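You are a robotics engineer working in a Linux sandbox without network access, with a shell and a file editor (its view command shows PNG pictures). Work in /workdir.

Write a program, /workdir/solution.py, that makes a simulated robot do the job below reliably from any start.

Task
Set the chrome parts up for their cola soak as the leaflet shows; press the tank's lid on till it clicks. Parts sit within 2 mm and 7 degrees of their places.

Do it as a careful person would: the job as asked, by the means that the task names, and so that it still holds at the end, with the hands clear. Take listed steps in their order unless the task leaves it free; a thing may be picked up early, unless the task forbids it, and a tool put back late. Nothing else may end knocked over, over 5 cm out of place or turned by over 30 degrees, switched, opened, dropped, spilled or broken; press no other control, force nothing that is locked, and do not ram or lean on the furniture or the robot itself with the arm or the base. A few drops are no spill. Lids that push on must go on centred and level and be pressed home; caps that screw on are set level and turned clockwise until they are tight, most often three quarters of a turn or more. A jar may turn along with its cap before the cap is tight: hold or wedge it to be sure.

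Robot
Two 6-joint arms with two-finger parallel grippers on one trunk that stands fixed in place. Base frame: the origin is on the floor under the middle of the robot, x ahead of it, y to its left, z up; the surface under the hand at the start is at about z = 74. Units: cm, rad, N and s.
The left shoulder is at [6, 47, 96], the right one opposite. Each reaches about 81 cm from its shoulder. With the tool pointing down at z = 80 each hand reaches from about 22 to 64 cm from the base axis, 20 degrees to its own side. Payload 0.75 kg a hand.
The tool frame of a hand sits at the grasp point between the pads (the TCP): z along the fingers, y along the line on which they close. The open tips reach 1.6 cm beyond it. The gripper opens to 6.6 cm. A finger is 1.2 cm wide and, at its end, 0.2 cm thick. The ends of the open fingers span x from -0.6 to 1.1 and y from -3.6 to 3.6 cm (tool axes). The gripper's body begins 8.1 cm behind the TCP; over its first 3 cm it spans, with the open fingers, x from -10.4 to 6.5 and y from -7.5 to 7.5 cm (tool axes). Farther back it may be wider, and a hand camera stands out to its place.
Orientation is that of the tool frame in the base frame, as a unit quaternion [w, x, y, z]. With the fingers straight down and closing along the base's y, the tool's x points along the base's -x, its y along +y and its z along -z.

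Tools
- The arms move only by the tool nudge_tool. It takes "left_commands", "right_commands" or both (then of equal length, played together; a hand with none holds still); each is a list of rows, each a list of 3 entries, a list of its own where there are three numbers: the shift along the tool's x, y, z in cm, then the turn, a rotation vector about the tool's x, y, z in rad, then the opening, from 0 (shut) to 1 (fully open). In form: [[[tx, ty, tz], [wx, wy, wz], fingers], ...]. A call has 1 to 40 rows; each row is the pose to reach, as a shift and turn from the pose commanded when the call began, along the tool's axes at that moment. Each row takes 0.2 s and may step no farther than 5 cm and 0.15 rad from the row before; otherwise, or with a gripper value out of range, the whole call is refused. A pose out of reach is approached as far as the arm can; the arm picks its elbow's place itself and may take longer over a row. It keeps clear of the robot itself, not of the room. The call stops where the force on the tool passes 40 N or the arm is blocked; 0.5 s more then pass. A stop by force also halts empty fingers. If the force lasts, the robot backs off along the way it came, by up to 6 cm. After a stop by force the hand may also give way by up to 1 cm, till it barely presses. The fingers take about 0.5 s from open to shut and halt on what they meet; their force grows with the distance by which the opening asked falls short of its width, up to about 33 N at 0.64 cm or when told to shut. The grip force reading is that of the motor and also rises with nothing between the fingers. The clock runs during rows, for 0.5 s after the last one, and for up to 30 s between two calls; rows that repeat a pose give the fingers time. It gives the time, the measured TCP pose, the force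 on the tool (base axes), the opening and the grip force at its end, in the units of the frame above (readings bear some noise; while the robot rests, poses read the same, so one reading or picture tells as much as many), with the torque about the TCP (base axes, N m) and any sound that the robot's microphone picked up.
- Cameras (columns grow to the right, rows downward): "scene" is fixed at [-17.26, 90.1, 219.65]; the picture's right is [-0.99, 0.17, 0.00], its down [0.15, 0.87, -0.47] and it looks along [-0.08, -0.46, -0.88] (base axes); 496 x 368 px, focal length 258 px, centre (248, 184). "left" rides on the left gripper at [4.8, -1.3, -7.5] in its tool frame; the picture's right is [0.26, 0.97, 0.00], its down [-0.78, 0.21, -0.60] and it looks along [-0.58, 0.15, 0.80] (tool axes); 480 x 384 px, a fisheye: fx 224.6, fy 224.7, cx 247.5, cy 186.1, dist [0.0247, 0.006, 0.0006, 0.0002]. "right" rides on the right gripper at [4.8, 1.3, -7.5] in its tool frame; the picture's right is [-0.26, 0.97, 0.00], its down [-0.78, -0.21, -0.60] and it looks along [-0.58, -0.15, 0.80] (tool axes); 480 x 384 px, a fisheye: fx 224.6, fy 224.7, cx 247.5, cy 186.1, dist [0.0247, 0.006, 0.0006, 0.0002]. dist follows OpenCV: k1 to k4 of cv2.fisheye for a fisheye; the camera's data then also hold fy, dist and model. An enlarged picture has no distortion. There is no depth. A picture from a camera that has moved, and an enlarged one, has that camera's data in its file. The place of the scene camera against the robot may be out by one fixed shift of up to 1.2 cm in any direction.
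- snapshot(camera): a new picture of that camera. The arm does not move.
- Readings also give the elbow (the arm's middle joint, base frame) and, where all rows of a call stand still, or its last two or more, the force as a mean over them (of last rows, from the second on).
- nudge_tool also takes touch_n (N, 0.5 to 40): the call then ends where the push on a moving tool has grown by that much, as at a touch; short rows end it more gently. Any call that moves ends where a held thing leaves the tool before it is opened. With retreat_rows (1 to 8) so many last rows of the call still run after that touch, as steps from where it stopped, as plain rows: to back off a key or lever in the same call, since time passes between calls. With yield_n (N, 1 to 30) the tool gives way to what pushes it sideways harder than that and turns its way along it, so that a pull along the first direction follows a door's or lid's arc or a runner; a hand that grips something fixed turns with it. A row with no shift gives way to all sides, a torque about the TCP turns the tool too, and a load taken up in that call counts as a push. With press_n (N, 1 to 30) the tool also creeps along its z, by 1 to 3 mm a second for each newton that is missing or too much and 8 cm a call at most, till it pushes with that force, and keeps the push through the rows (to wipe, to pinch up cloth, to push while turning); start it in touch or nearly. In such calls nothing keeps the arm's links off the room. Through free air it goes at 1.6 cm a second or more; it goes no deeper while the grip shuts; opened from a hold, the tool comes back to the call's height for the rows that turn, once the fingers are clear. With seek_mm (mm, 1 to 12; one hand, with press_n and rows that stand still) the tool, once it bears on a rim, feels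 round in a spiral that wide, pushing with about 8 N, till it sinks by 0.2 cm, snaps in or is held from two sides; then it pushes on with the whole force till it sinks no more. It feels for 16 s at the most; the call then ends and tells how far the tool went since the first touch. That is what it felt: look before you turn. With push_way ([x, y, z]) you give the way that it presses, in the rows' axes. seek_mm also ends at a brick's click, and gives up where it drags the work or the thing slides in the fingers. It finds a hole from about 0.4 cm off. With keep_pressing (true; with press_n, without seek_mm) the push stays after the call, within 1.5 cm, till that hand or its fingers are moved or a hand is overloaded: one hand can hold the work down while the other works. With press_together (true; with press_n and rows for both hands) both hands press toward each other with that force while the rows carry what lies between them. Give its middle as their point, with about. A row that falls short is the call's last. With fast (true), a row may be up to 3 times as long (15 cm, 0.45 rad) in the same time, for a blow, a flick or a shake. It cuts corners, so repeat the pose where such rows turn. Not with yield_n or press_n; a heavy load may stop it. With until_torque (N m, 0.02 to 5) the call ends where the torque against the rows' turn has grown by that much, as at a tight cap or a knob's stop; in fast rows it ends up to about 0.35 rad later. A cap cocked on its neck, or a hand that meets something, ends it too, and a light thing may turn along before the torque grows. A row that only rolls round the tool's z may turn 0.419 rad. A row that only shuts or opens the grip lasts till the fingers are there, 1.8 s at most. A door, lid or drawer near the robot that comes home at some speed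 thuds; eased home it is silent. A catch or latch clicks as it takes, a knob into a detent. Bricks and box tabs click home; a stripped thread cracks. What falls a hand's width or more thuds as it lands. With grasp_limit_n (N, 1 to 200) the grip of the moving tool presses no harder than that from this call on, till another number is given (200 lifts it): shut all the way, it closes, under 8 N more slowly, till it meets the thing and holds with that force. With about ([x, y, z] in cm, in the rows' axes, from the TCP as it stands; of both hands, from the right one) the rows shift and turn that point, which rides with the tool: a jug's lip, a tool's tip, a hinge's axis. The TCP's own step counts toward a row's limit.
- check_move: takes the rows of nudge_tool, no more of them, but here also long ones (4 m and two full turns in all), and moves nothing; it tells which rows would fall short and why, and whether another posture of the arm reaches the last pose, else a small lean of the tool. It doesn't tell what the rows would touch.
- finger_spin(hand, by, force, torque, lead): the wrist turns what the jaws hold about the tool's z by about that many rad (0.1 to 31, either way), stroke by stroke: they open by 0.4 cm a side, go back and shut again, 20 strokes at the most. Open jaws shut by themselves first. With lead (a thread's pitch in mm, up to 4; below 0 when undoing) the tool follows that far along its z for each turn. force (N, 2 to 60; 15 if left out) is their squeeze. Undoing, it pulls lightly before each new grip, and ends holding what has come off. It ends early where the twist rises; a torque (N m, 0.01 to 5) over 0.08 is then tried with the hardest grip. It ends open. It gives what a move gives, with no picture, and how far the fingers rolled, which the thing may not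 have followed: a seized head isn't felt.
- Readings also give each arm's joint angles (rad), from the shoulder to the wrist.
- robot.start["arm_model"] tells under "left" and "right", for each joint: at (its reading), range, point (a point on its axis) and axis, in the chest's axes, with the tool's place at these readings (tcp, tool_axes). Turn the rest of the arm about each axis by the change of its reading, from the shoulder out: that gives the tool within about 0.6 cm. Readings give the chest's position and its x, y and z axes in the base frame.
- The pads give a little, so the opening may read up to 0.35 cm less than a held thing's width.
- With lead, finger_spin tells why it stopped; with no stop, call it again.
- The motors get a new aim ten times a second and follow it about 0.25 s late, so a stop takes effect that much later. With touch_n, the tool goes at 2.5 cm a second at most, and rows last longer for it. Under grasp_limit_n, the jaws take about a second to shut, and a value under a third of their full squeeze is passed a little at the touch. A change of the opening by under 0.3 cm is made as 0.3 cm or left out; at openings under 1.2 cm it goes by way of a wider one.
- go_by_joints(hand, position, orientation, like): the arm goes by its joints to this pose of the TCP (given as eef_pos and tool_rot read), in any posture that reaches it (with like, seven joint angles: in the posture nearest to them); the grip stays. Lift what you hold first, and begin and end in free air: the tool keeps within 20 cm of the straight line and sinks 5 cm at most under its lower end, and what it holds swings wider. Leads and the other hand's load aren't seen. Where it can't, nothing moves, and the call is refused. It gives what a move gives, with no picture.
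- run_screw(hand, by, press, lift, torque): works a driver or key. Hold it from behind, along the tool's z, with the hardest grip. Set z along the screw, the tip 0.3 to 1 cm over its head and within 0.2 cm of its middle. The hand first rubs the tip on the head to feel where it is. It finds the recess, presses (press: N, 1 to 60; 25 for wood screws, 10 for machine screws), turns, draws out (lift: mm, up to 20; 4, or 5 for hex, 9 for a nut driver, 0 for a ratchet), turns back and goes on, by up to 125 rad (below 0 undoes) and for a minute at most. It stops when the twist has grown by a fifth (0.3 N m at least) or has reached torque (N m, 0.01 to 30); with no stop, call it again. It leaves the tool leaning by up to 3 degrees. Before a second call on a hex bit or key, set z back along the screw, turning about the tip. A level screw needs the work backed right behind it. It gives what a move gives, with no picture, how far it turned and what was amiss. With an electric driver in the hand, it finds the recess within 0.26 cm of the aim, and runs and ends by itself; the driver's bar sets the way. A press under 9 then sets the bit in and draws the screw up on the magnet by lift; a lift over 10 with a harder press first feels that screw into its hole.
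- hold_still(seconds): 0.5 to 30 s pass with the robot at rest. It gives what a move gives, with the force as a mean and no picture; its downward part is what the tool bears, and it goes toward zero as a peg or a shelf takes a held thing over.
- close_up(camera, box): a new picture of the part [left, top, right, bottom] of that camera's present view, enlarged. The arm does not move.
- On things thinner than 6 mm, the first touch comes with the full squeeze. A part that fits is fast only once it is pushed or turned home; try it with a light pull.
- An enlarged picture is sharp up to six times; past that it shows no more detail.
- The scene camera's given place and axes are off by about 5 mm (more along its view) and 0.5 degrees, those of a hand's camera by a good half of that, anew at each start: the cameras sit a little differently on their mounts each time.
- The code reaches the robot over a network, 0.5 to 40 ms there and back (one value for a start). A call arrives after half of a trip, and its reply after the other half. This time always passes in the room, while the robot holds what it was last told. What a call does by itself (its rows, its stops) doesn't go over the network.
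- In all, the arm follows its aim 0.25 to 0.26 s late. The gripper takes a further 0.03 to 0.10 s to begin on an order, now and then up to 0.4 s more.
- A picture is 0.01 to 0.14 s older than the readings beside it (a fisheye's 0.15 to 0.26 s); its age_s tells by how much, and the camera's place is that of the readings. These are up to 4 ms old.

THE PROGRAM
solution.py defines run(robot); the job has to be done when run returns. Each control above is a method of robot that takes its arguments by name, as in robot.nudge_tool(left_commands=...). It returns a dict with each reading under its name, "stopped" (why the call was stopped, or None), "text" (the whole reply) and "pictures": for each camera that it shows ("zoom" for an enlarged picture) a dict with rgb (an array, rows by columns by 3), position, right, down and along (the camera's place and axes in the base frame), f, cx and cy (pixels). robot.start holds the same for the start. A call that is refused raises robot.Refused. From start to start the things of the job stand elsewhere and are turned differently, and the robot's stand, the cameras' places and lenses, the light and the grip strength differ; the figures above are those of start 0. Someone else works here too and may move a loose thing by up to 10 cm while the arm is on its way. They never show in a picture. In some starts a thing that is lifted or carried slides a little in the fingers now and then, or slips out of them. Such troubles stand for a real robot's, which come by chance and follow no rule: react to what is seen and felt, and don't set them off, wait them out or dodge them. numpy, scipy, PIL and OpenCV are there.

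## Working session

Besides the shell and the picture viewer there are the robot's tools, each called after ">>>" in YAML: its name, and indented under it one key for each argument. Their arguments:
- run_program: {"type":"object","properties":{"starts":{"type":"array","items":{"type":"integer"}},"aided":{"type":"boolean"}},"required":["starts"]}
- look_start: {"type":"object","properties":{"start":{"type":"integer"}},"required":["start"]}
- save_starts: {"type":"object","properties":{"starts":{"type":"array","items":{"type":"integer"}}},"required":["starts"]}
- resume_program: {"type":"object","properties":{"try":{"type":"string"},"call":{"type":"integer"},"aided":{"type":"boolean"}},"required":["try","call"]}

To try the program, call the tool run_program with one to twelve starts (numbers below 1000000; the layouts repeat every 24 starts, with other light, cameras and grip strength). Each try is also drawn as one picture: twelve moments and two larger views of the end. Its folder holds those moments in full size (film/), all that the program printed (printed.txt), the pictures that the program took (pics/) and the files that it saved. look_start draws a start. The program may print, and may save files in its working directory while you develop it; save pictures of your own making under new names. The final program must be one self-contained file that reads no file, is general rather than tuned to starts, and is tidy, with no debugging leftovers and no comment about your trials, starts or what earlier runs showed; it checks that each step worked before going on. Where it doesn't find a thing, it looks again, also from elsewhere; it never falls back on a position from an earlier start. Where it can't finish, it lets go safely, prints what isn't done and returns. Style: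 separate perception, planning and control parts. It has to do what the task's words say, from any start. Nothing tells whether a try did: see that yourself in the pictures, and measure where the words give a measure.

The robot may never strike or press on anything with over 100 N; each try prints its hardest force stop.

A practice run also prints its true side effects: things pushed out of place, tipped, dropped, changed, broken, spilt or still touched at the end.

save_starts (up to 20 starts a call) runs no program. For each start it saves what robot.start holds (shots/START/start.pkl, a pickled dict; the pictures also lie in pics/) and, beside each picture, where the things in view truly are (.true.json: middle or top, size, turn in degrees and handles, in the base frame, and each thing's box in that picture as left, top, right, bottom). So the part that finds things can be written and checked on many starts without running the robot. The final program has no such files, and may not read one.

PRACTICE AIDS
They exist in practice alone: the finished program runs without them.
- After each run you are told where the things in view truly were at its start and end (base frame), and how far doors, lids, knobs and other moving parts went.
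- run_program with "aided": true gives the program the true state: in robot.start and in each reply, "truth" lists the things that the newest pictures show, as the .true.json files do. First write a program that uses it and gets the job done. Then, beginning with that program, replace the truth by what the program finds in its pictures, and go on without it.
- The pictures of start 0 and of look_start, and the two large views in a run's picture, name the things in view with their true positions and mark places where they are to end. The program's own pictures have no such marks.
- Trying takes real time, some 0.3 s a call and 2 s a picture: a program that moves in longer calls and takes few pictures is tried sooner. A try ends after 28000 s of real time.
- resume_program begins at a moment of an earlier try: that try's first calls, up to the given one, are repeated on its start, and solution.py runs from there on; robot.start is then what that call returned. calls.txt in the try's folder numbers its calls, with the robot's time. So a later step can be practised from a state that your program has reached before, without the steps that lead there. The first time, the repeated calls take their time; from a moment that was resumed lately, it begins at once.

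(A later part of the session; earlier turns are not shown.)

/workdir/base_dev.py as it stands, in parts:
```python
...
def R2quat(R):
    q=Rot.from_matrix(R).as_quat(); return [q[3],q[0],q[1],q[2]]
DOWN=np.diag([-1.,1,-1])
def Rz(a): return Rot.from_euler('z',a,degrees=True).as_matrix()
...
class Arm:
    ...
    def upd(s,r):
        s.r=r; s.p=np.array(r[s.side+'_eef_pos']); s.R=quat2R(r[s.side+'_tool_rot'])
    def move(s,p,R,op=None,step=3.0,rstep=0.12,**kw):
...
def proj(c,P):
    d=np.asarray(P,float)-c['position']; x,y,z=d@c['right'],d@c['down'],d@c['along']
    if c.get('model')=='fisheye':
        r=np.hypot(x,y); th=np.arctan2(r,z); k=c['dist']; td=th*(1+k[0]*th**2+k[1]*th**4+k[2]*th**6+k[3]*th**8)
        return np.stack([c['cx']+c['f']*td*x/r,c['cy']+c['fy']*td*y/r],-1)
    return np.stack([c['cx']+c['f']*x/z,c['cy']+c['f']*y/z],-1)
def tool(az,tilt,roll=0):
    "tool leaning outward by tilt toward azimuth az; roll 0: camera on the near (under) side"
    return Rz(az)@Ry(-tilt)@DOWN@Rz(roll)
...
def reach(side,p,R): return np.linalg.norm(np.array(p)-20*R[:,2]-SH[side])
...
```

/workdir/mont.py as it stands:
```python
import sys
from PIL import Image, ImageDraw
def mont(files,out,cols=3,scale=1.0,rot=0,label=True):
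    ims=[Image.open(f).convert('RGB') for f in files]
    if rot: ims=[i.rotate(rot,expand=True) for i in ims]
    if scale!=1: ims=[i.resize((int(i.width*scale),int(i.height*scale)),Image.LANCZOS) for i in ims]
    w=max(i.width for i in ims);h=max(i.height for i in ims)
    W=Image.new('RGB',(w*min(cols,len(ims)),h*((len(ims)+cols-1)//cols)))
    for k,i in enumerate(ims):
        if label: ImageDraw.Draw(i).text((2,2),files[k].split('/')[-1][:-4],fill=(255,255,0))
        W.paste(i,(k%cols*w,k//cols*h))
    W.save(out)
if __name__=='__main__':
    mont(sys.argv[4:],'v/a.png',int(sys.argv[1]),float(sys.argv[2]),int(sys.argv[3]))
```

```bash
cd /workdir; cat > layouts.py <<'EOF'
import json,pickle,glob,numpy as np,cv2
def things(s):
    out={}
    for f in glob.glob(f'/workdir/shots/{s}/pics/*.true.json'):
        for x in json.load(open(f))['things']: out[(x['name'],tuple(x['centre']))]=x
    return list(out.values())
if __name__=='__main__':
    W=np.full((4*300,6*320,3),255,np.uint8)
    for s in range(24):
        t=things(s); st=pickle.load(open(f'shots/{s}/start.pkl','rb'))
        ox,oy=(s%6)*320+160,(s//6)*300+330
        def px(x,y): return (int(ox-y*3.2),int(oy-x*3.2))
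        txt=[]
        for x in t:
            n=x['name'].split()[-1]
            if 'size' not in x or 'yaw' not in x: continue
            c,sn=np.cos(np.radians(x['yaw'])),np.sin(np.radians(x['yaw'])); a,b=x['size'][0]/2,x['size'][1]/2
            P=[px(x['centre'][0]+c*u-sn*v,x['centre'][1]+sn*u+c*v) for u,v in((a,b),(-a,b),(-a,-b),(a,-b))]
            col={'rack':(0,200,230),'lid':(255,0,0),'funnel':(0,0,255),'tank':(100,150,100),'board':(0,160,0),'rim':(0,0,0),'grille':(200,0,200),'bumper':(0,100,200),'stand':(100,160,200)}.get(n,(180,180,180))
            cv2.polylines(W,[np.array(P)],True,col,2 if x.get('tilt',0)>20 else 1)
            if n in('rack','grille','bumper'): cv2.line(W,px(*x['centre'][:2]),px(x['centre'][0]+sn*3,x['centre'][1]-c*3),col,1)
            if x.get('tilt',0)>0 and n!='leaflet': txt.append(f"{n} t{x['tilt']} z{x['centre'][2]}")
            if n=='tank': txt.append(f"tank {x['centre']} {x['yaw']}")
        for sh in (47,-47): cv2.ellipse(W,px(6,sh),(int(58*3.2),)*2,0,270 if sh>0 else 200,340 if sh>0 else 270,(200,200,200),1)
        cv2.putText(W,str(s),(ox-150,oy-300),0,0.7,(0,0,0),2)
        print(s,txt,st['left_eef_pos'],st['right_eef_pos'],st['pictures']['scene']['position'],st['pictures']['scene']['f'],st['pictures']['left']['f'],st['chest position'])
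    cv2.imwrite('v/a.png',W)
EOF
python3 layouts.py
```

```text
0 ['bumper t6 z75.7', 'tank [57.8, 1.0, 77.7] -90.0'] [38.5, 15.95, 96.95] [32.78, -12.98, 105.81] [-17.26  90.1  219.65] 257.5 224.6 [-0.01, -0.01, 96.0]
1 ['grille t6 z75.9', 'tank [57.8, -4.0, 77.7] -90.0'] [27.05, 10.33, 107.15] [32.89, -12.78, 104.67] [-17.97 147.07 213.92] 326.3 224.6 [-0.02, 0.0, 96.0]
2 ['bumper t5 z75.8', 'tank [57.8, -4.0, 77.7] -90.0'] [31.89, 15.1, 106.7] [32.65, -13.33, 104.99] [ -90.43 -101.29  209.37] 282.0 224.6 [0.0, -0.01, 96.0]
3 ['tank [57.8, 1.0, 77.7] -90.0'] [31.29, 16.39, 109.59] [31.75, -15.38, 106.62] [-59.22 107.5  206.39] 259.9 224.6 [-0.0, -0.01, 95.99]
4 ['bumper t5 z75.8', 'tank [57.8, 1.0, 77.7] -90.0'] [26.22, 12.22, 109.08] [32.24, -14.31, 105.31] [ -3.69 112.72 198.99] 253.9 224.6 [-0.01, -0.0, 96.0]
5 ['rim t13 z75.3', 'grille t7 z75.9', 'funnel t63 z75.6', 'tank [57.8, -4.0, 77.7] -90.0'] [31.89, 15.27, 106.63] [32.34, -13.97, 99.12] [ -4.66 126.91 176.61] 252.3 224.6 [0.01, 0.0, 95.99]
6 ['tank [57.8, 1.0, 77.7] -90.0'] [32.98, 12.67, 100.09] [31.26, -16.4, 103.92] [-47.03 202.9  203.11] 388.3 224.6 [0.01, 0.0, 95.98]
7 ['tank [57.8, 1.0, 77.7] -90.0'] [27.29, 9.53, 108.49] [39.28, -13.84, 96.97] [-17.94 101.1  210.7 ] 254.4 224.6 [0.01, -0.02, 95.98]
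8 ['rack t4 z76.7', 'tank [57.8, -4.0, 77.7] -90.0'] [32.25, 14.41, 101.98] [31.72, -15.48, 104.48] [ -2.58 -99.63 210.06] 276.1 224.6 [0.01, 0.01, 96.01]
9 ['bumper t90 z74.7', 'tank [57.8, 6.0, 77.7] -90.0'] [36.5, 20.29, 101.89] [33.84, -9.66, 96.91] [-118.66  113.67  179.54] 290.1 224.6 [0.01, 0.01, 96.01]
10 ['rack t4 z76.7', 'rim t11 z75.2', 'bumper t9 z75.8', 'tank [57.8, 1.0, 77.7] -90.0'] [33.17, 12.07, 100.04] [35.94, -21.26, 104.7] [-18.41 158.24 198.97] 318.0 224.6 [-0.0, 0.0, 96.0]
11 ['tank [57.8, 6.0, 77.7] -90.0'] [26.01, 12.65, 108.14] [37.3, -18.63, 100.21] [-131.92  138.22  197.78] 365.0 224.6 [0.01, -0.01, 95.99]
12 ['rim t17 z75.4', 'bumper t4 z75.8', 'funnel t63 z75.6', 'tank [57.8, -9.0, 77.7] -90.0'] [32.28, 14.32, 102.24] [32.34, -14.14, 106.37] [ -8.64 119.86 180.99] 252.8 224.6 [0.0, -0.02, 96.01]
13 ['rack t3 z76.7', 'tank [57.8, -4.0, 77.7] -90.0'] [33.18, 12.09, 100.08] [31.26, -16.44, 104.28] [-124.77  172.66  217.23] 430.6 224.6 [-0.0, 0.01, 95.99]
14 ['rim t13 z75.3', 'tank [57.8, -4.0, 77.7] -90.0'] [33.7, 10.61, 103.27] [26.08, -12.44, 109.12] [-62.43 114.44 192.63] 256.6 224.6 [0.0, 0.01, 96.0]
15 ['rim t12 z75.2', 'bumper t7 z75.8', 'tank [57.8, 6.0, 77.7] -90.0'] [25.88, 12.99, 109.91] [34.54, -6.81, 98.97] [-12.3  140.3  168.45] 249.0 224.6 [-0.01, -0.0, 96.01]
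16 ['rim t18 z75.4', 'bumper t5 z75.8', 'tank [57.8, -9.0, 77.7] -90.0'] [34.51, 7.12, 99.64] [30.41, -18.0, 109.39] [-13.02 -91.6  221.9 ] 274.3 224.6 [-0.0, 0.01, 96.02]
17 ['rack t4 z76.8', 'tank [57.8, -4.0, 77.7] -90.0'] [32.85, 12.99, 102.51] [33.82, -9.78, 96.95] [-128.26   93.82  179.53] 310.3 224.6 [-0.01, 0.03, 96.01]
18 ['tank [57.8, 6.0, 77.7] -90.0'] [36.45, 20.45, 100.21] [33.01, -12.39, 99.29] [-63.61 196.43 221.03] 393.0 224.6 [0.01, -0.0, 96.0]
19 ['bumper t5 z75.9', 'tank [57.8, 6.0, 77.7] -90.0'] [30.26, 18.41, 107.7] [28.68, -3.08, 103.93] [  0.48 107.03 210.54] 263.6 224.6 [0.01, 0.0, 96.0]
20 [] [27.0, 10.3, 107.1] [25.94, -12.77, 108.4] [-27.65 160.95 194.05] 322.5 224.6 [-0.01, -0.02, 96.0]
21 ['tank [57.8, -4.0, 77.7] -90.0'] [27.24, 9.61, 107.34] [31.69, -15.58, 103.9] [-22.03 157.8  195.68] 320.3 224.6 [0.01, 0.01, 96.0]
22 ['funnel t63 z75.6', 'tank [57.8, 6.0, 77.7] -90.0'] [31.1, 16.81, 106.0] [33.19, -11.92, 99.06] [-130.81  -87.55  177.17] 298.0 224.6 [0.01, 0.01, 95.99]
23 ['rack t4 z76.8', 'rim t11 z75.2', 'tank [57.8, -9.0, 77.7] -90.0'] [28.7, 2.95, 105.62] [41.67, -26.91, 99.44] [  -2.83 -109.18  204.21] 268.5 224.6 [-0.0, 0.0, 95.99]
```

View /workdir/v/a.png

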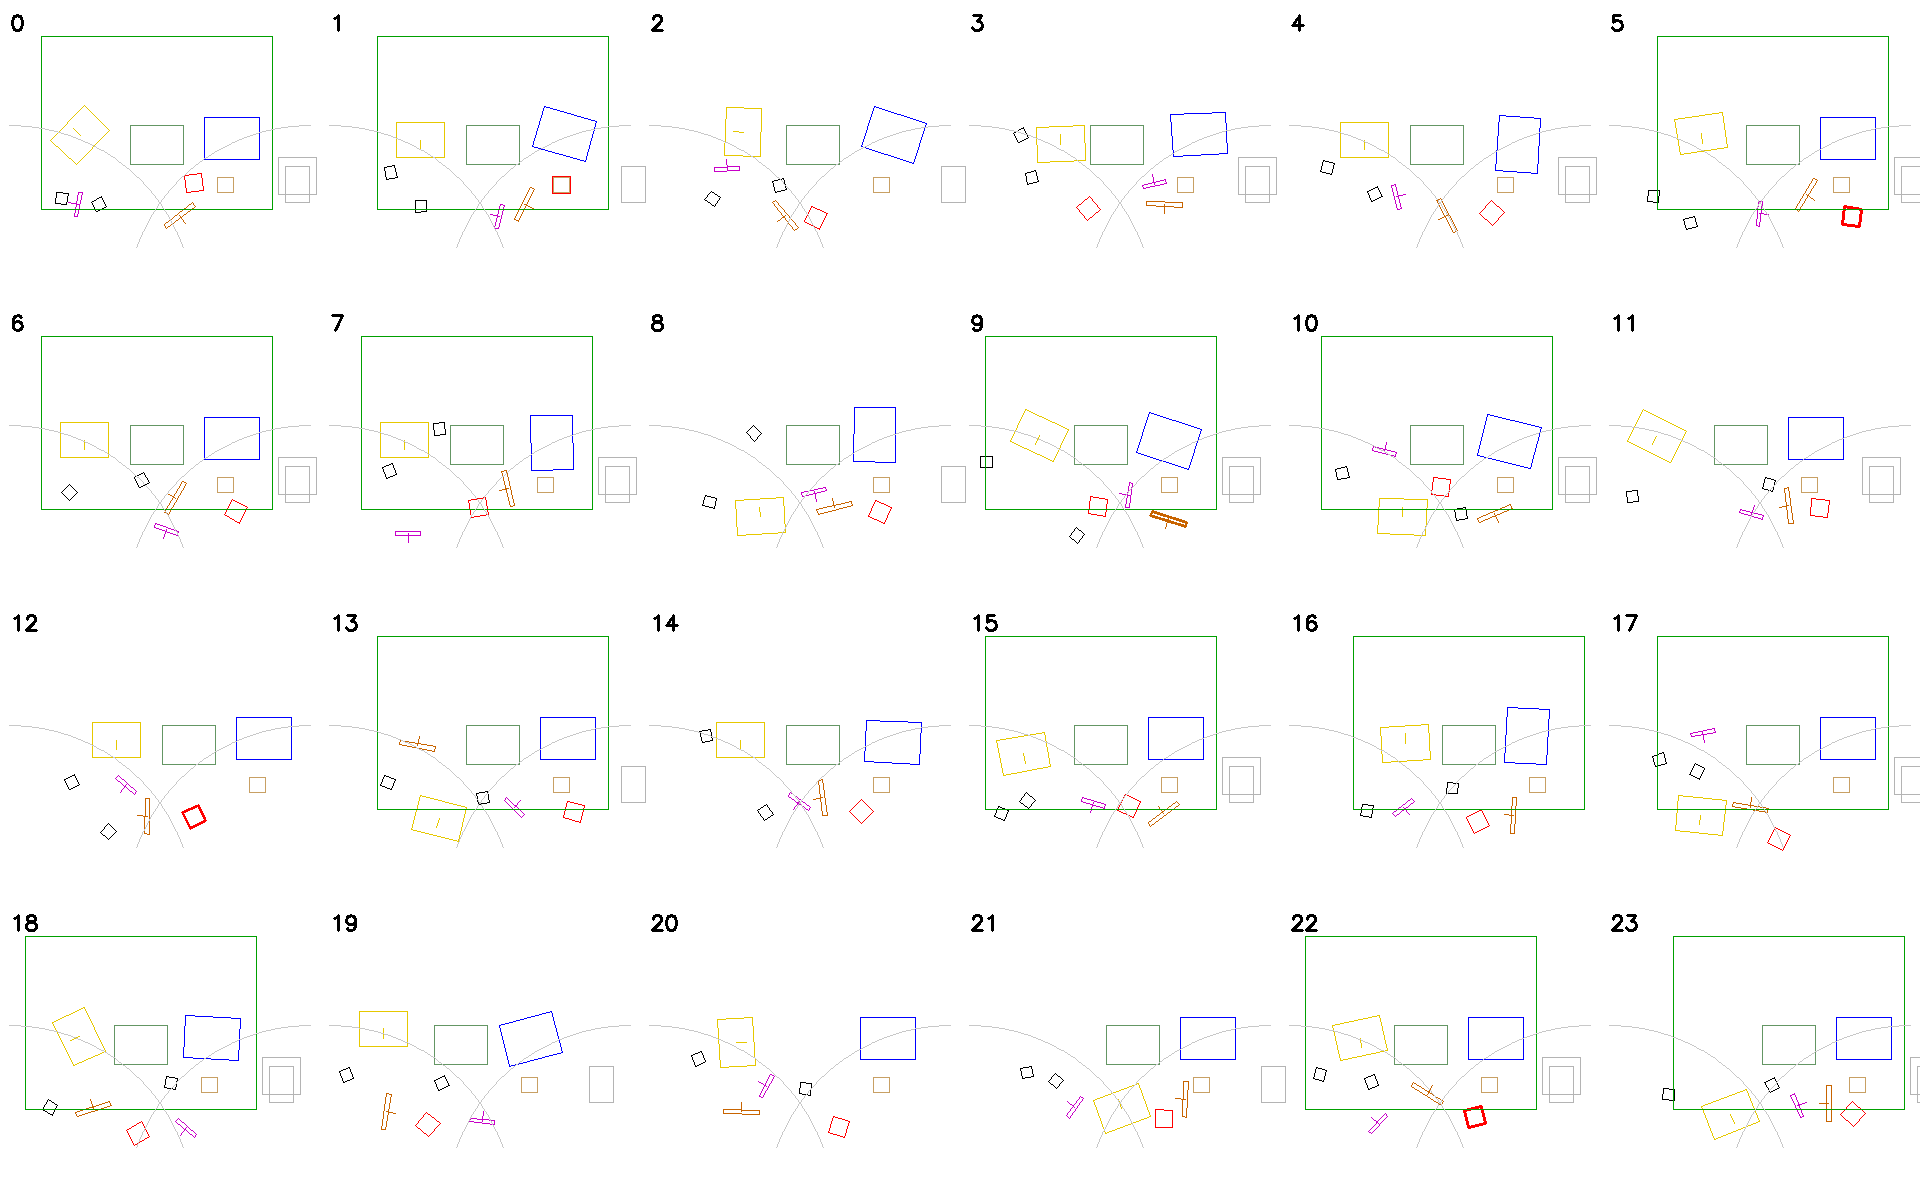

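```bash
cd /workdir; cat >> base_dev.py <<'EOF'
LOG=[]
def grab(robot,arms,cam,box=None,tag=''):
    r=robot.snapshot(camera=cam) if box is None else robot.close_up(camera=cam,box=[int(b) for b in box])
    c=dict(r['pictures'][cam if box is None else 'zoom'])
    last=max((a.r for a in arms),key=lambda r:r['t'])
    LOG.append(dict(cam=cam,pic=c,tag=tag,truth=r.get('truth'),read={k:v for k,v in last.items() if k not in('pictures','truth','text','arm_model')}))
    return c
def save(): pickle.dump(LOG,open('log.pkl','wb'))
EOF
cat base_dev.py > solution.py; cat >> solution.py <<'EOF'
def run(robot):
    L=Arm(robot,'left'); Rr=Arm(robot,'right'); A=(L,Rr)
    Rr.move([32,-25,105],DOWN)
    L.move([36,8,90],DOWN)
    Rr.move([36,-10,95],tool(90,60))
    for roll in (0,90,180):
        for op in (1,0):
            L.move([36,8,90],DOWN@Rz(roll*.98),op=op)
            c=grab(robot,A,'right',tag=f'grip{roll}_{op}')
            u,v=proj(c,[36,8,95]); grab(robot,A,'right',[u-100,v-100,u+100,v+100],tag=f'grip{roll}_{op}')
            grab(robot,A,'left',tag=f'own{roll}_{op}')
    save()
EOF
```

```text
(no output)
```

>>> run_program:
  starts: [0]

```text
start 0: the program ran to its end; ended at 17 s after 27 calls; force stops 0; side effects: none; picture: runs/007_start0/film.png
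truly, at the start (base frame, cm): yellow soak rack middle [60.8, 24.9, 76.9], turned 136.0 degrees; large chrome rim middle [41.1, 30.7, 75.5], turned -96.0 degrees; large chrome rim middle [39.3, 19.1, 75.5], turned -61.0 degrees; large chrome grille middle [39.2, 25.6, 76.1], turned 170.0 degrees; long chrome bumper middle [35.8, -6.2, 75.7], turned -53.0 degrees; small red funnel middle [45.9, -10.6, 77.1], turned 8.0 degrees; blue tank lid middle [59.8, -22.5, 76.0], turned -90.0 degrees; glass soak tank middle [57.8, 1.0, 77.7], turned -90.0 degrees; wooden funnel stand middle [45.3, -20.5, 75.6], turned -90.0 degrees; green project board middle [64.8, 1.0, 74.3], turned -90.0 degrees; shipping label middle [45.5, -43.0, 81.5], turned -90.0 degrees; label feeder middle [48.1, -43.0, 77.7], turned -90.0 degrees; teal club t-shirt middle [50.4, 54.1, 78.1], its own corners (two of the hem, then the upper outer ends) [[36.9, 58.5, 74.2], [50.5, 55.9, 74.1], [41.9, 46.5, 74.3], [43.5, 62.0, 74.1]], the middle of its top edge [64.4, 53.2, 74.9], 13% lying open
truly, at the end (base frame, cm): yellow soak rack middle [60.8, 24.9, 76.9], turned 136.0 degrees; large chrome rim middle [41.1, 30.7, 75.5], turned -96.0 degrees; large chrome rim middle [39.3, 19.1, 75.5], turned -61.0 degrees; large chrome grille middle [39.2, 25.6, 76.1], turned 170.0 degrees; long chrome bumper middle [35.8, -6.2, 75.7], turned -53.0 degrees; small red funnel middle [45.9, -10.6, 77.1], turned 8.0 degrees; blue tank lid middle [59.8, -22.5, 76.0], turned -90.0 degrees; wooden funnel stand middle [45.3, -20.5, 75.6], turned -90.0 degrees; glass soak tank middle [57.8, 1.0, 77.7], turned -90.0 degrees; green project board middle [64.8, 1.0, 74.3], turned -90.0 degrees; shipping label middle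 [45.5, -43.0, 81.5], turned -90.0 degrees; label feeder middle [48.1, -43.0, 77.7], turned -90.0 degrees
right -> [ 32 -25 105] got [ 32.1  -24.99 104.82] dR [-0.23  0.8  -0.11] None [] F [3.7, 2.6, 1.0] t 1.5
left -> [36  8 90] got [35.86  8.1  90.24] dR [ 0.46  0.23 -0.11] None [] F [-3.2, 3.5, -0.2] t 2.9
right -> [ 36 -10  95] got [ 35.86 -10.04  95.42] dR [ 0.09 -0.94  0.02] None [] F [-2.5, -0.8, 0.8] t 6.7
left -> [36  8 90] got [36.18  7.71 90.07] dR [-0.57 -0.69 -0.23] None [] F [0.9, -2.9, 1.2] t 7.4
left -> [36  8 90] got [36.11  8.   90.07] dR [-0.11 -0.11  0.23] None [] F [-0.7, 1.8, 0.7] t 8.2
left -> [36  8 90] got [36.06  8.07 89.95] dR [-0.    0.16  0.47] None [] F [-0.5, 0.0, -0.2] t 11.3
left -> [36  8 90] got [36.05  8.07 89.94] dR [-0.    0.16 -0.34] None [] F [-1.0, 1.0, -0.1] t 12.6
left -> [36  8 90] got [35.96  8.13 89.76] dR [ 0.46 -0.1   0.53] None [] F [2.1, -1.3, 0.7] t 15.8
left -> [36  8 90] got [35.82  8.15 89.79] dR [ 0.33  0.35 -0.39] None [] F [-2.0, 3.3, -0.7] t 16.6
```

```bash
cd /workdir; python3 mont.py 3 1.1 180 runs/007_start0/pics/*zoom.png; ls runs/007_start0/
```

```text
calls.txt
film
film.png
log.pkl
pics
printed.txt
solution.py
```

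View /workdir/v/a.png

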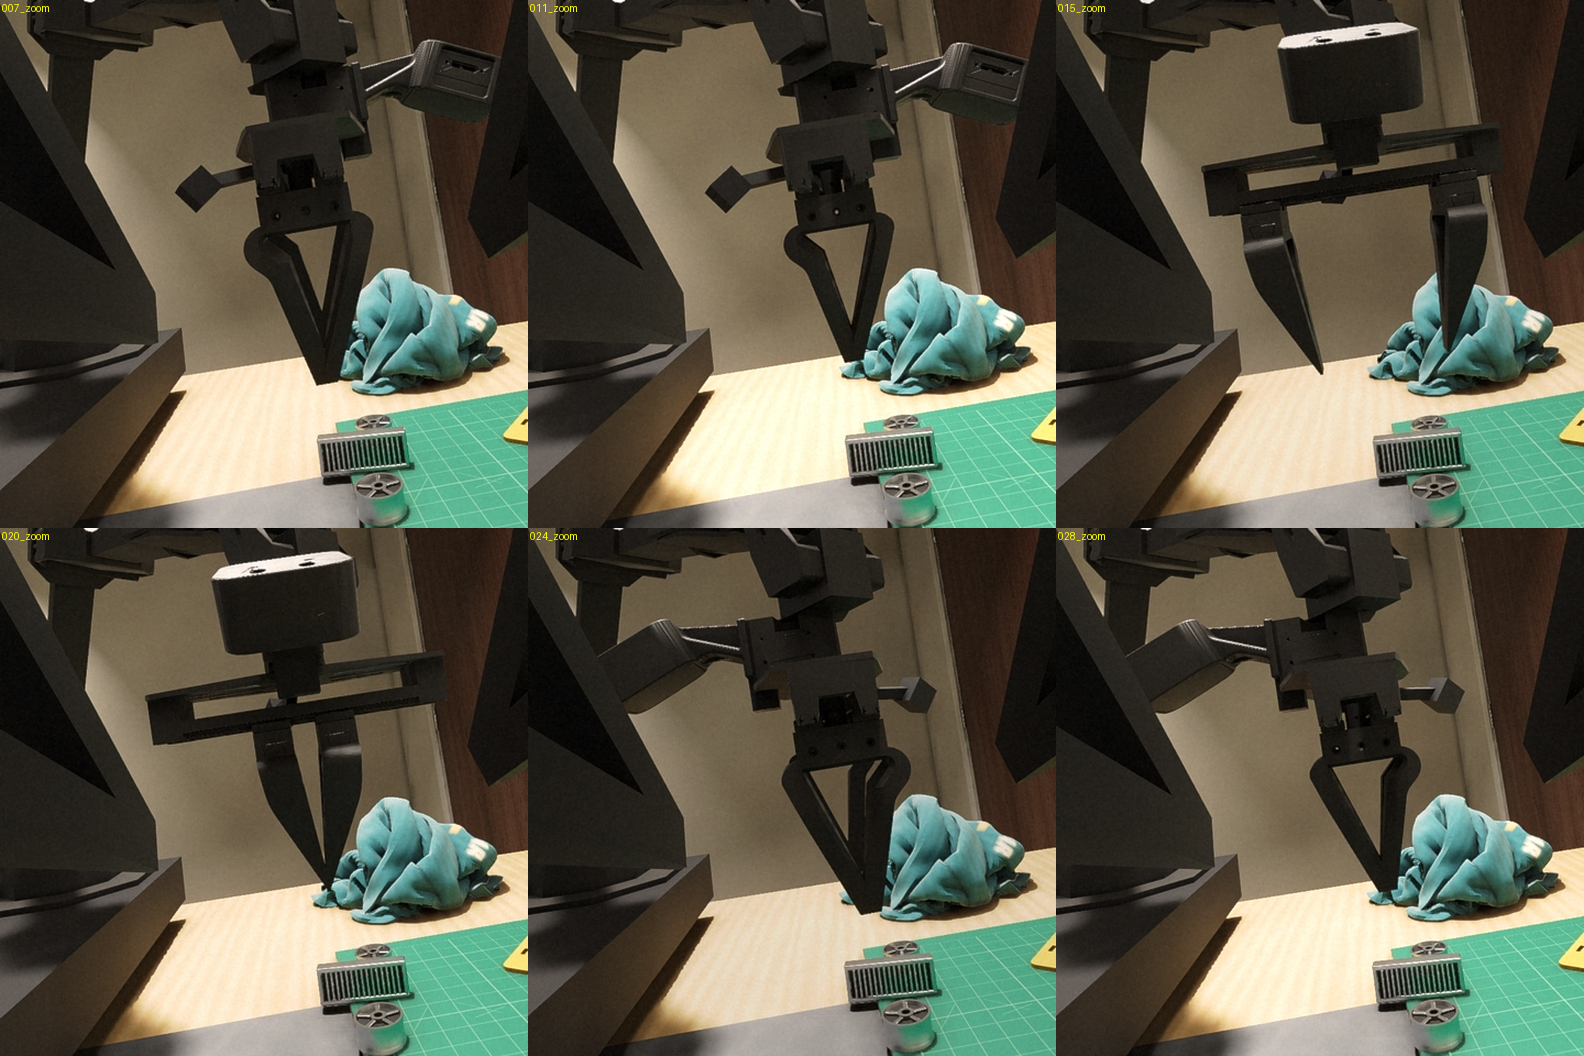

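```bash
cd /workdir; cat >> base_dev.py <<'EOF'
def quiet():
    import builtins; builtins.print=lambda *a,**k:None
EOF
cat base_dev.py > solution.py; cat >> solution.py <<'EOF'
def run(robot):
    quiet()
    L=Arm(robot,'left'); Rr=Arm(robot,'right'); A=(L,Rr)
    pickle.dump({k:v for k,v in robot.start.items()},open('start.pkl','wb'))
    rng=np.random.default_rng(1)
    Rr.move([25,-40,105],DOWN); L.move([25,40,105],DOWN)
    c=grab(robot,A,'scene',tag='scene')
    for P in ([42,22,75],[42,-20,75],[60,22,75],[60,-20,75]):
        u,v=proj(c,P); h=c['f']*24/np.linalg.norm(c['position']-P); grab(robot,A,'scene',[u-h*1.35,v-h,u+h*1.35,v+h],tag='scene')
    for a,sg in ((L,1),(Rr,-1)):
        n=0
        while n<24:
            p=np.array([rng.uniform(36,58),sg*rng.uniform(-5,28),rng.uniform(87,97)])
            roll=rng.choice([0,0,180*sg])+rng.uniform(-60,60)
            az=np.degrees(np.arctan2(p[1]-sg*47,p[0]-6))+rng.uniform(-30,30)
            R=tool(az,rng.uniform(0,35),roll)
            if reach(a.side,p,R)>58.5: continue
            try: r=robot.go_by_joints(hand=a.side,position=list(p),orientation=R2quat(R)); a.upd(r)
            except robot.Refused as e: continue
            n+=1
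            grab(robot,A,a.side,tag='rand')
        r=robot.go_by_joints(hand=a.side,position=[25,40*sg,105],orientation=R2quat(DOWN)); a.upd(r)
    save()
EOF
```

```text
(no output)
```

>>> run_program:
  starts: [0,9]
  aided: true

```text
start 0: the program ran to its end; ended at 116 s after 105 calls; force stops 0; side effects: none; picture: runs/008_start0/film.png
truly, at the start (base frame, cm): yellow soak rack middle [60.8, 24.9, 76.9], turned 136.0 degrees; large chrome rim middle [41.1, 30.7, 75.5], turned -96.0 degrees; large chrome rim middle [39.3, 19.1, 75.5], turned -61.0 degrees; large chrome grille middle [39.2, 25.6, 76.1], turned 170.0 degrees; long chrome bumper middle [35.8, -6.2, 75.7], turned -53.0 degrees; small red funnel middle [45.9, -10.6, 77.1], turned 8.0 degrees; blue tank lid middle [59.8, -22.5, 76.0], turned -90.0 degrees; glass soak tank middle [57.8, 1.0, 77.7], turned -90.0 degrees; wooden funnel stand middle [45.3, -20.5, 75.6], turned -90.0 degrees; green project board middle [64.8, 1.0, 74.3], turned -90.0 degrees; shipping label middle [45.5, -43.0, 81.5], turned -90.0 degrees; label feeder middle [48.1, -43.0, 77.7], turned -90.0 degrees; teal club t-shirt middle [50.4, 54.1, 78.1], its own corners (two of the hem, then the upper outer ends) [[36.9, 58.5, 74.2], [50.5, 55.9, 74.1], [41.9, 46.5, 74.3], [43.5, 62.0, 74.1]], the middle of its top edge [64.4, 53.2, 74.9], 13% lying open
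truly, at the end (base frame, cm): yellow soak rack middle [60.8, 24.9, 76.9], turned 136.0 degrees; large chrome rim middle [39.3, 19.1, 75.5], turned -61.0 degrees; large chrome grille middle [39.2, 25.6, 76.1], turned 170.0 degrees; long chrome bumper middle [35.8, -6.2, 75.7], turned -53.0 degrees; small red funnel middle [45.9, -10.6, 77.1], turned 8.0 degrees; blue tank lid middle [59.8, -22.5, 76.0], turned -90.0 degrees; shipping label middle [45.5, -43.0, 81.5], turned -90.0 degrees; brown carton left wall middle [28.0, -59.0, 74.8], turned to 2.0 degrees (shut 90.0, open 0.0); label feeder middle [48.1, -43.0, 77.7], turned -90.0 degrees; brown carton left bottom flap middle [19.5, -59.0, 74.8], turned to 0.0 degrees (shut 90.0, open 0.0); brown carton left top flap middle [36.5, -59.0, 74.8], turned to 0.0 degrees (shut 90.0, open 0.0); brown carton middle [28.0, -62.5, 74.2], turned -90.0 degrees; brown carton front bottom flap middle [19.1, -62.5, 74.2], turned to 0.0 degrees (shut 90.0, open 0.0); teal club t-shirt middle [50.4, 54.1, 78.1], its own corners (two of the hem, then the upper outer ends) [[36.9, 58.5, 74.2], [50.5, 55.9, 74.1], [41.9, 46.5, 74.3], [43.5, 62.0, 74.1]], the middle of its top edge [64.4, 53.2, 74.9], 13% lying open; brown carton front top flap middle [36.9, -62.5, 74.2], turned to 0.0 degrees (shut 90.0, open 0.0); wooden funnel stand middle [45.3, -20.5, 75.6], turned -90.0 degrees
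truly, parts that move: brown carton left wall turns from 90 (shut) to 0 (open) degrees: 2 at the start, 2 to 2 on the way, 2 at the end; brown carton left bottom flap turns from 90 (shut) to 0 (open) degrees: 0 at the start, 0 to 0 on the way, 0 at the end; brown carton left top flap turns from 90 (shut) to 0 (open) degrees: 0 at the start, 0 to 0 on the way, 0 at the end; brown carton front bottom flap turns from 90 (shut) to 0 (open) degrees: 0 at the start, 0 to 0 on the way, 0 at the end; brown carton front top flap turns from 90 (shut) to 0 (open) degrees: 0 at the start, 0 to 0 on the way, 0 at the end

start 9: the program ran to its end; ended at 115 s after 105 calls; force stops 0; side effects: none; picture: runs/008_start9/film.png
truly, at the start (base frame, cm): yellow soak rack middle [60.8, 25.1, 76.9], turned -115.0 degrees; large chrome rim middle [52.4, 41.7, 75.5], turned -89.0 degrees; large chrome rim middle [29.5, 13.4, 74.9], turned 142.0 degrees; large chrome grille middle [42.1, -2.9, 76.1], turned 172.0 degrees; long chrome bumper middle [34.7, -15.2, 74.7], turned -107.0 degrees; small red funnel middle [38.6, 6.9, 77.1], turned 81.0 degrees; blue tank lid middle [59.0, -15.4, 76.0], turned -108.0 degrees; wooden funnel stand middle [45.3, -15.5, 75.6], turned -90.0 degrees; shipping label middle [45.5, -38.0, 81.5], turned -90.0 degrees; glass soak tank middle [57.8, 6.0, 77.7], turned -90.0 degrees; label feeder middle [48.1, -38.0, 77.7], turned -90.0 degrees; green project board middle [64.8, 6.0, 74.3], turned -90.0 degrees
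truly, at the end (base frame, cm): yellow soak rack middle [60.8, 25.1, 76.9], turned -115.0 degrees; large chrome rim middle [52.4, 41.7, 75.5], turned -89.0 degrees; large chrome rim middle [29.5, 13.4, 74.9], turned 142.0 degrees; large chrome grille middle [42.1, -2.9, 76.1], turned 172.0 degrees; long chrome bumper middle [34.7, -15.2, 74.7], turned -107.0 degrees; small red funnel middle [38.6, 6.9, 77.1], turned 81.0 degrees; blue tank lid middle [59.0, -15.4, 76.0], turned -108.0 degrees; shipping label middle [45.5, -38.0, 81.5], turned -90.0 degrees; brown carton left wall middle [28.0, -54.0, 74.8], turned to 2.0 degrees (shut 90.0, open 0.0); brown carton left bottom flap middle [19.5, -54.0, 74.8], turned to 0.0 degrees (shut 90.0, open 0.0); brown carton left top flap middle [36.5, -54.0, 74.8], turned to 0.0 degrees (shut 90.0, open 0.0); brown carton middle [28.0, -57.5, 74.2], turned -90.0 degrees; label feeder middle [48.1, -38.0, 77.7], turned -90.0 degrees; brown carton front bottom flap middle [19.1, -57.5, 74.2], turned to 0.0 degrees (shut 90.0, open 0.0); brown carton front top flap middle [36.9, -57.5, 74.2], turned to 0.0 degrees (shut 90.0, open 0.0); blue rim set box middle [48.0, -52.5, 75.5], turned -90.0 degrees
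truly, parts that move: brown carton left wall turns from 90 (shut) to 0 (open) degrees: 2 at the start, 2 to 2 on the way, 2 at the end; brown carton left bottom flap turns from 90 (shut) to 0 (open) degrees: 0 at the start, 0 to 0 on the way, 0 at the end; brown carton left top flap turns from 90 (shut) to 0 (open) degrees: 0 at the start, 0 to 0 on the way, 0 at the end; brown carton front bottom flap turns from 90 (shut) to 0 (open) degrees: 0 at the start, 0 to 0 on the way, 0 at the end; brown carton front top flap turns from 90 (shut) to 0 (open) degrees: 0 at the start, 0 to 0 on the way, 0 at the end
```

```bash
cd /workdir; cat > t1.py <<'EOF'
from base_dev import *
def ortho(c,x0,x1,y0,y1,z,res):
    xs=np.arange(x1,x0,-res); ys=np.arange(y1,y0,-res)
    X,Y=np.meshgrid(xs,ys,indexing='ij'); uv=proj(c,np.stack([X,Y,np.full_like(X,z)],-1)).astype(np.float32)
    return cv2.remap(c['rgb'],uv[...,0]-.5,uv[...,1]-.5,cv2.INTER_CUBIC)
if __name__=='__main__':
  rows=[]
  for s in (0,9):
    log=pickle.load(open(f'runs/008_start{s}/log.pkl','rb'))
    im=None
    for e in log[:5]:
        o=ortho(e['pic'],15,85,-55,55,74.6,0.1); print(e['pic']['f'])
        m=cv2.erode((o.max(2)>0).astype(np.uint8),np.ones((9,9)))>0
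        if im is None: im=o
        else: im[m]=o[m]
    rows.append(im)
  cv2.imwrite('v/a.png',np.vstack(rows)[...,::-1])
EOF
python3 t1.py
```

```text
257.5
1303.2
1457.8
1353.6
1504.0
290.1
1617.6
1776.5
1722.0
1873.0
```

View /workdir/v/a.png

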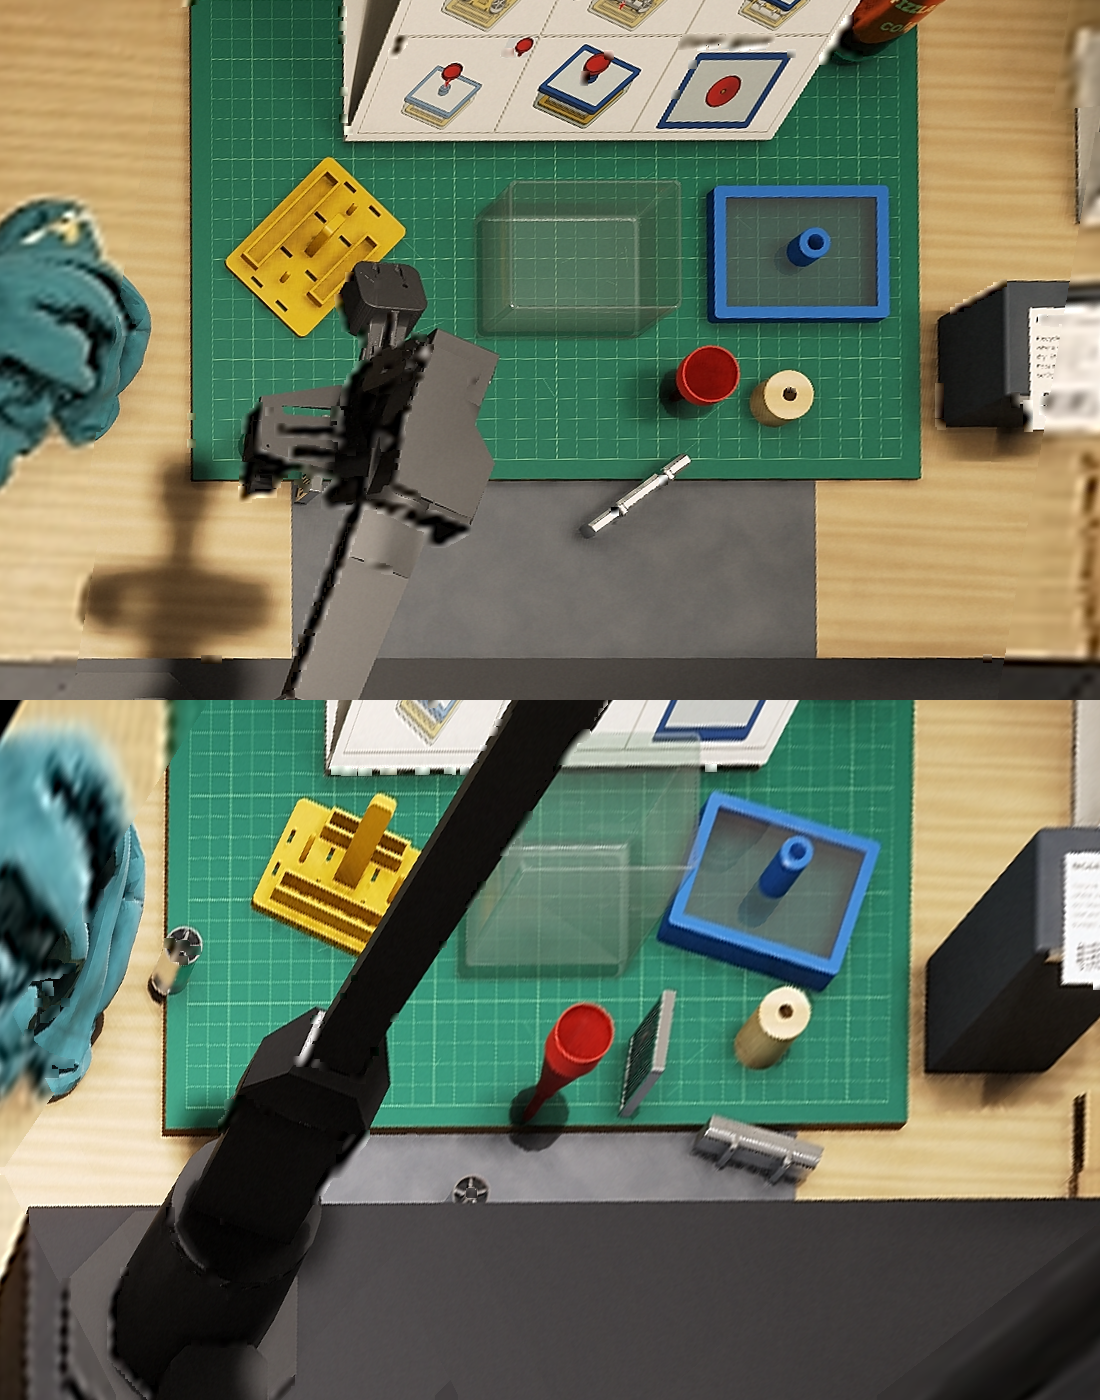

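```bash
cd /workdir; cat > t2.py <<'EOF'
from t1 import *
log=pickle.load(open(f'runs/008_start0/log.pkl','rb'))
ims=[]
for i in (5,7,9,31,33,36):
    c=log[i]['pic']; o=ortho(c,25,75,-36,40,74.6,0.1)
    ims.append(np.hstack([cv2.resize(c['rgb'],(625,500)),o]))
W=np.vstack(ims[:3]),np.vstack(ims[3:])
cv2.imwrite('v/a.png',cv2.resize(np.hstack(W),None,fx=.7,fy=.7,interpolation=cv2.INTER_AREA)[...,::-1])
EOF
python3 t2.py
```

```text
(no output)
```

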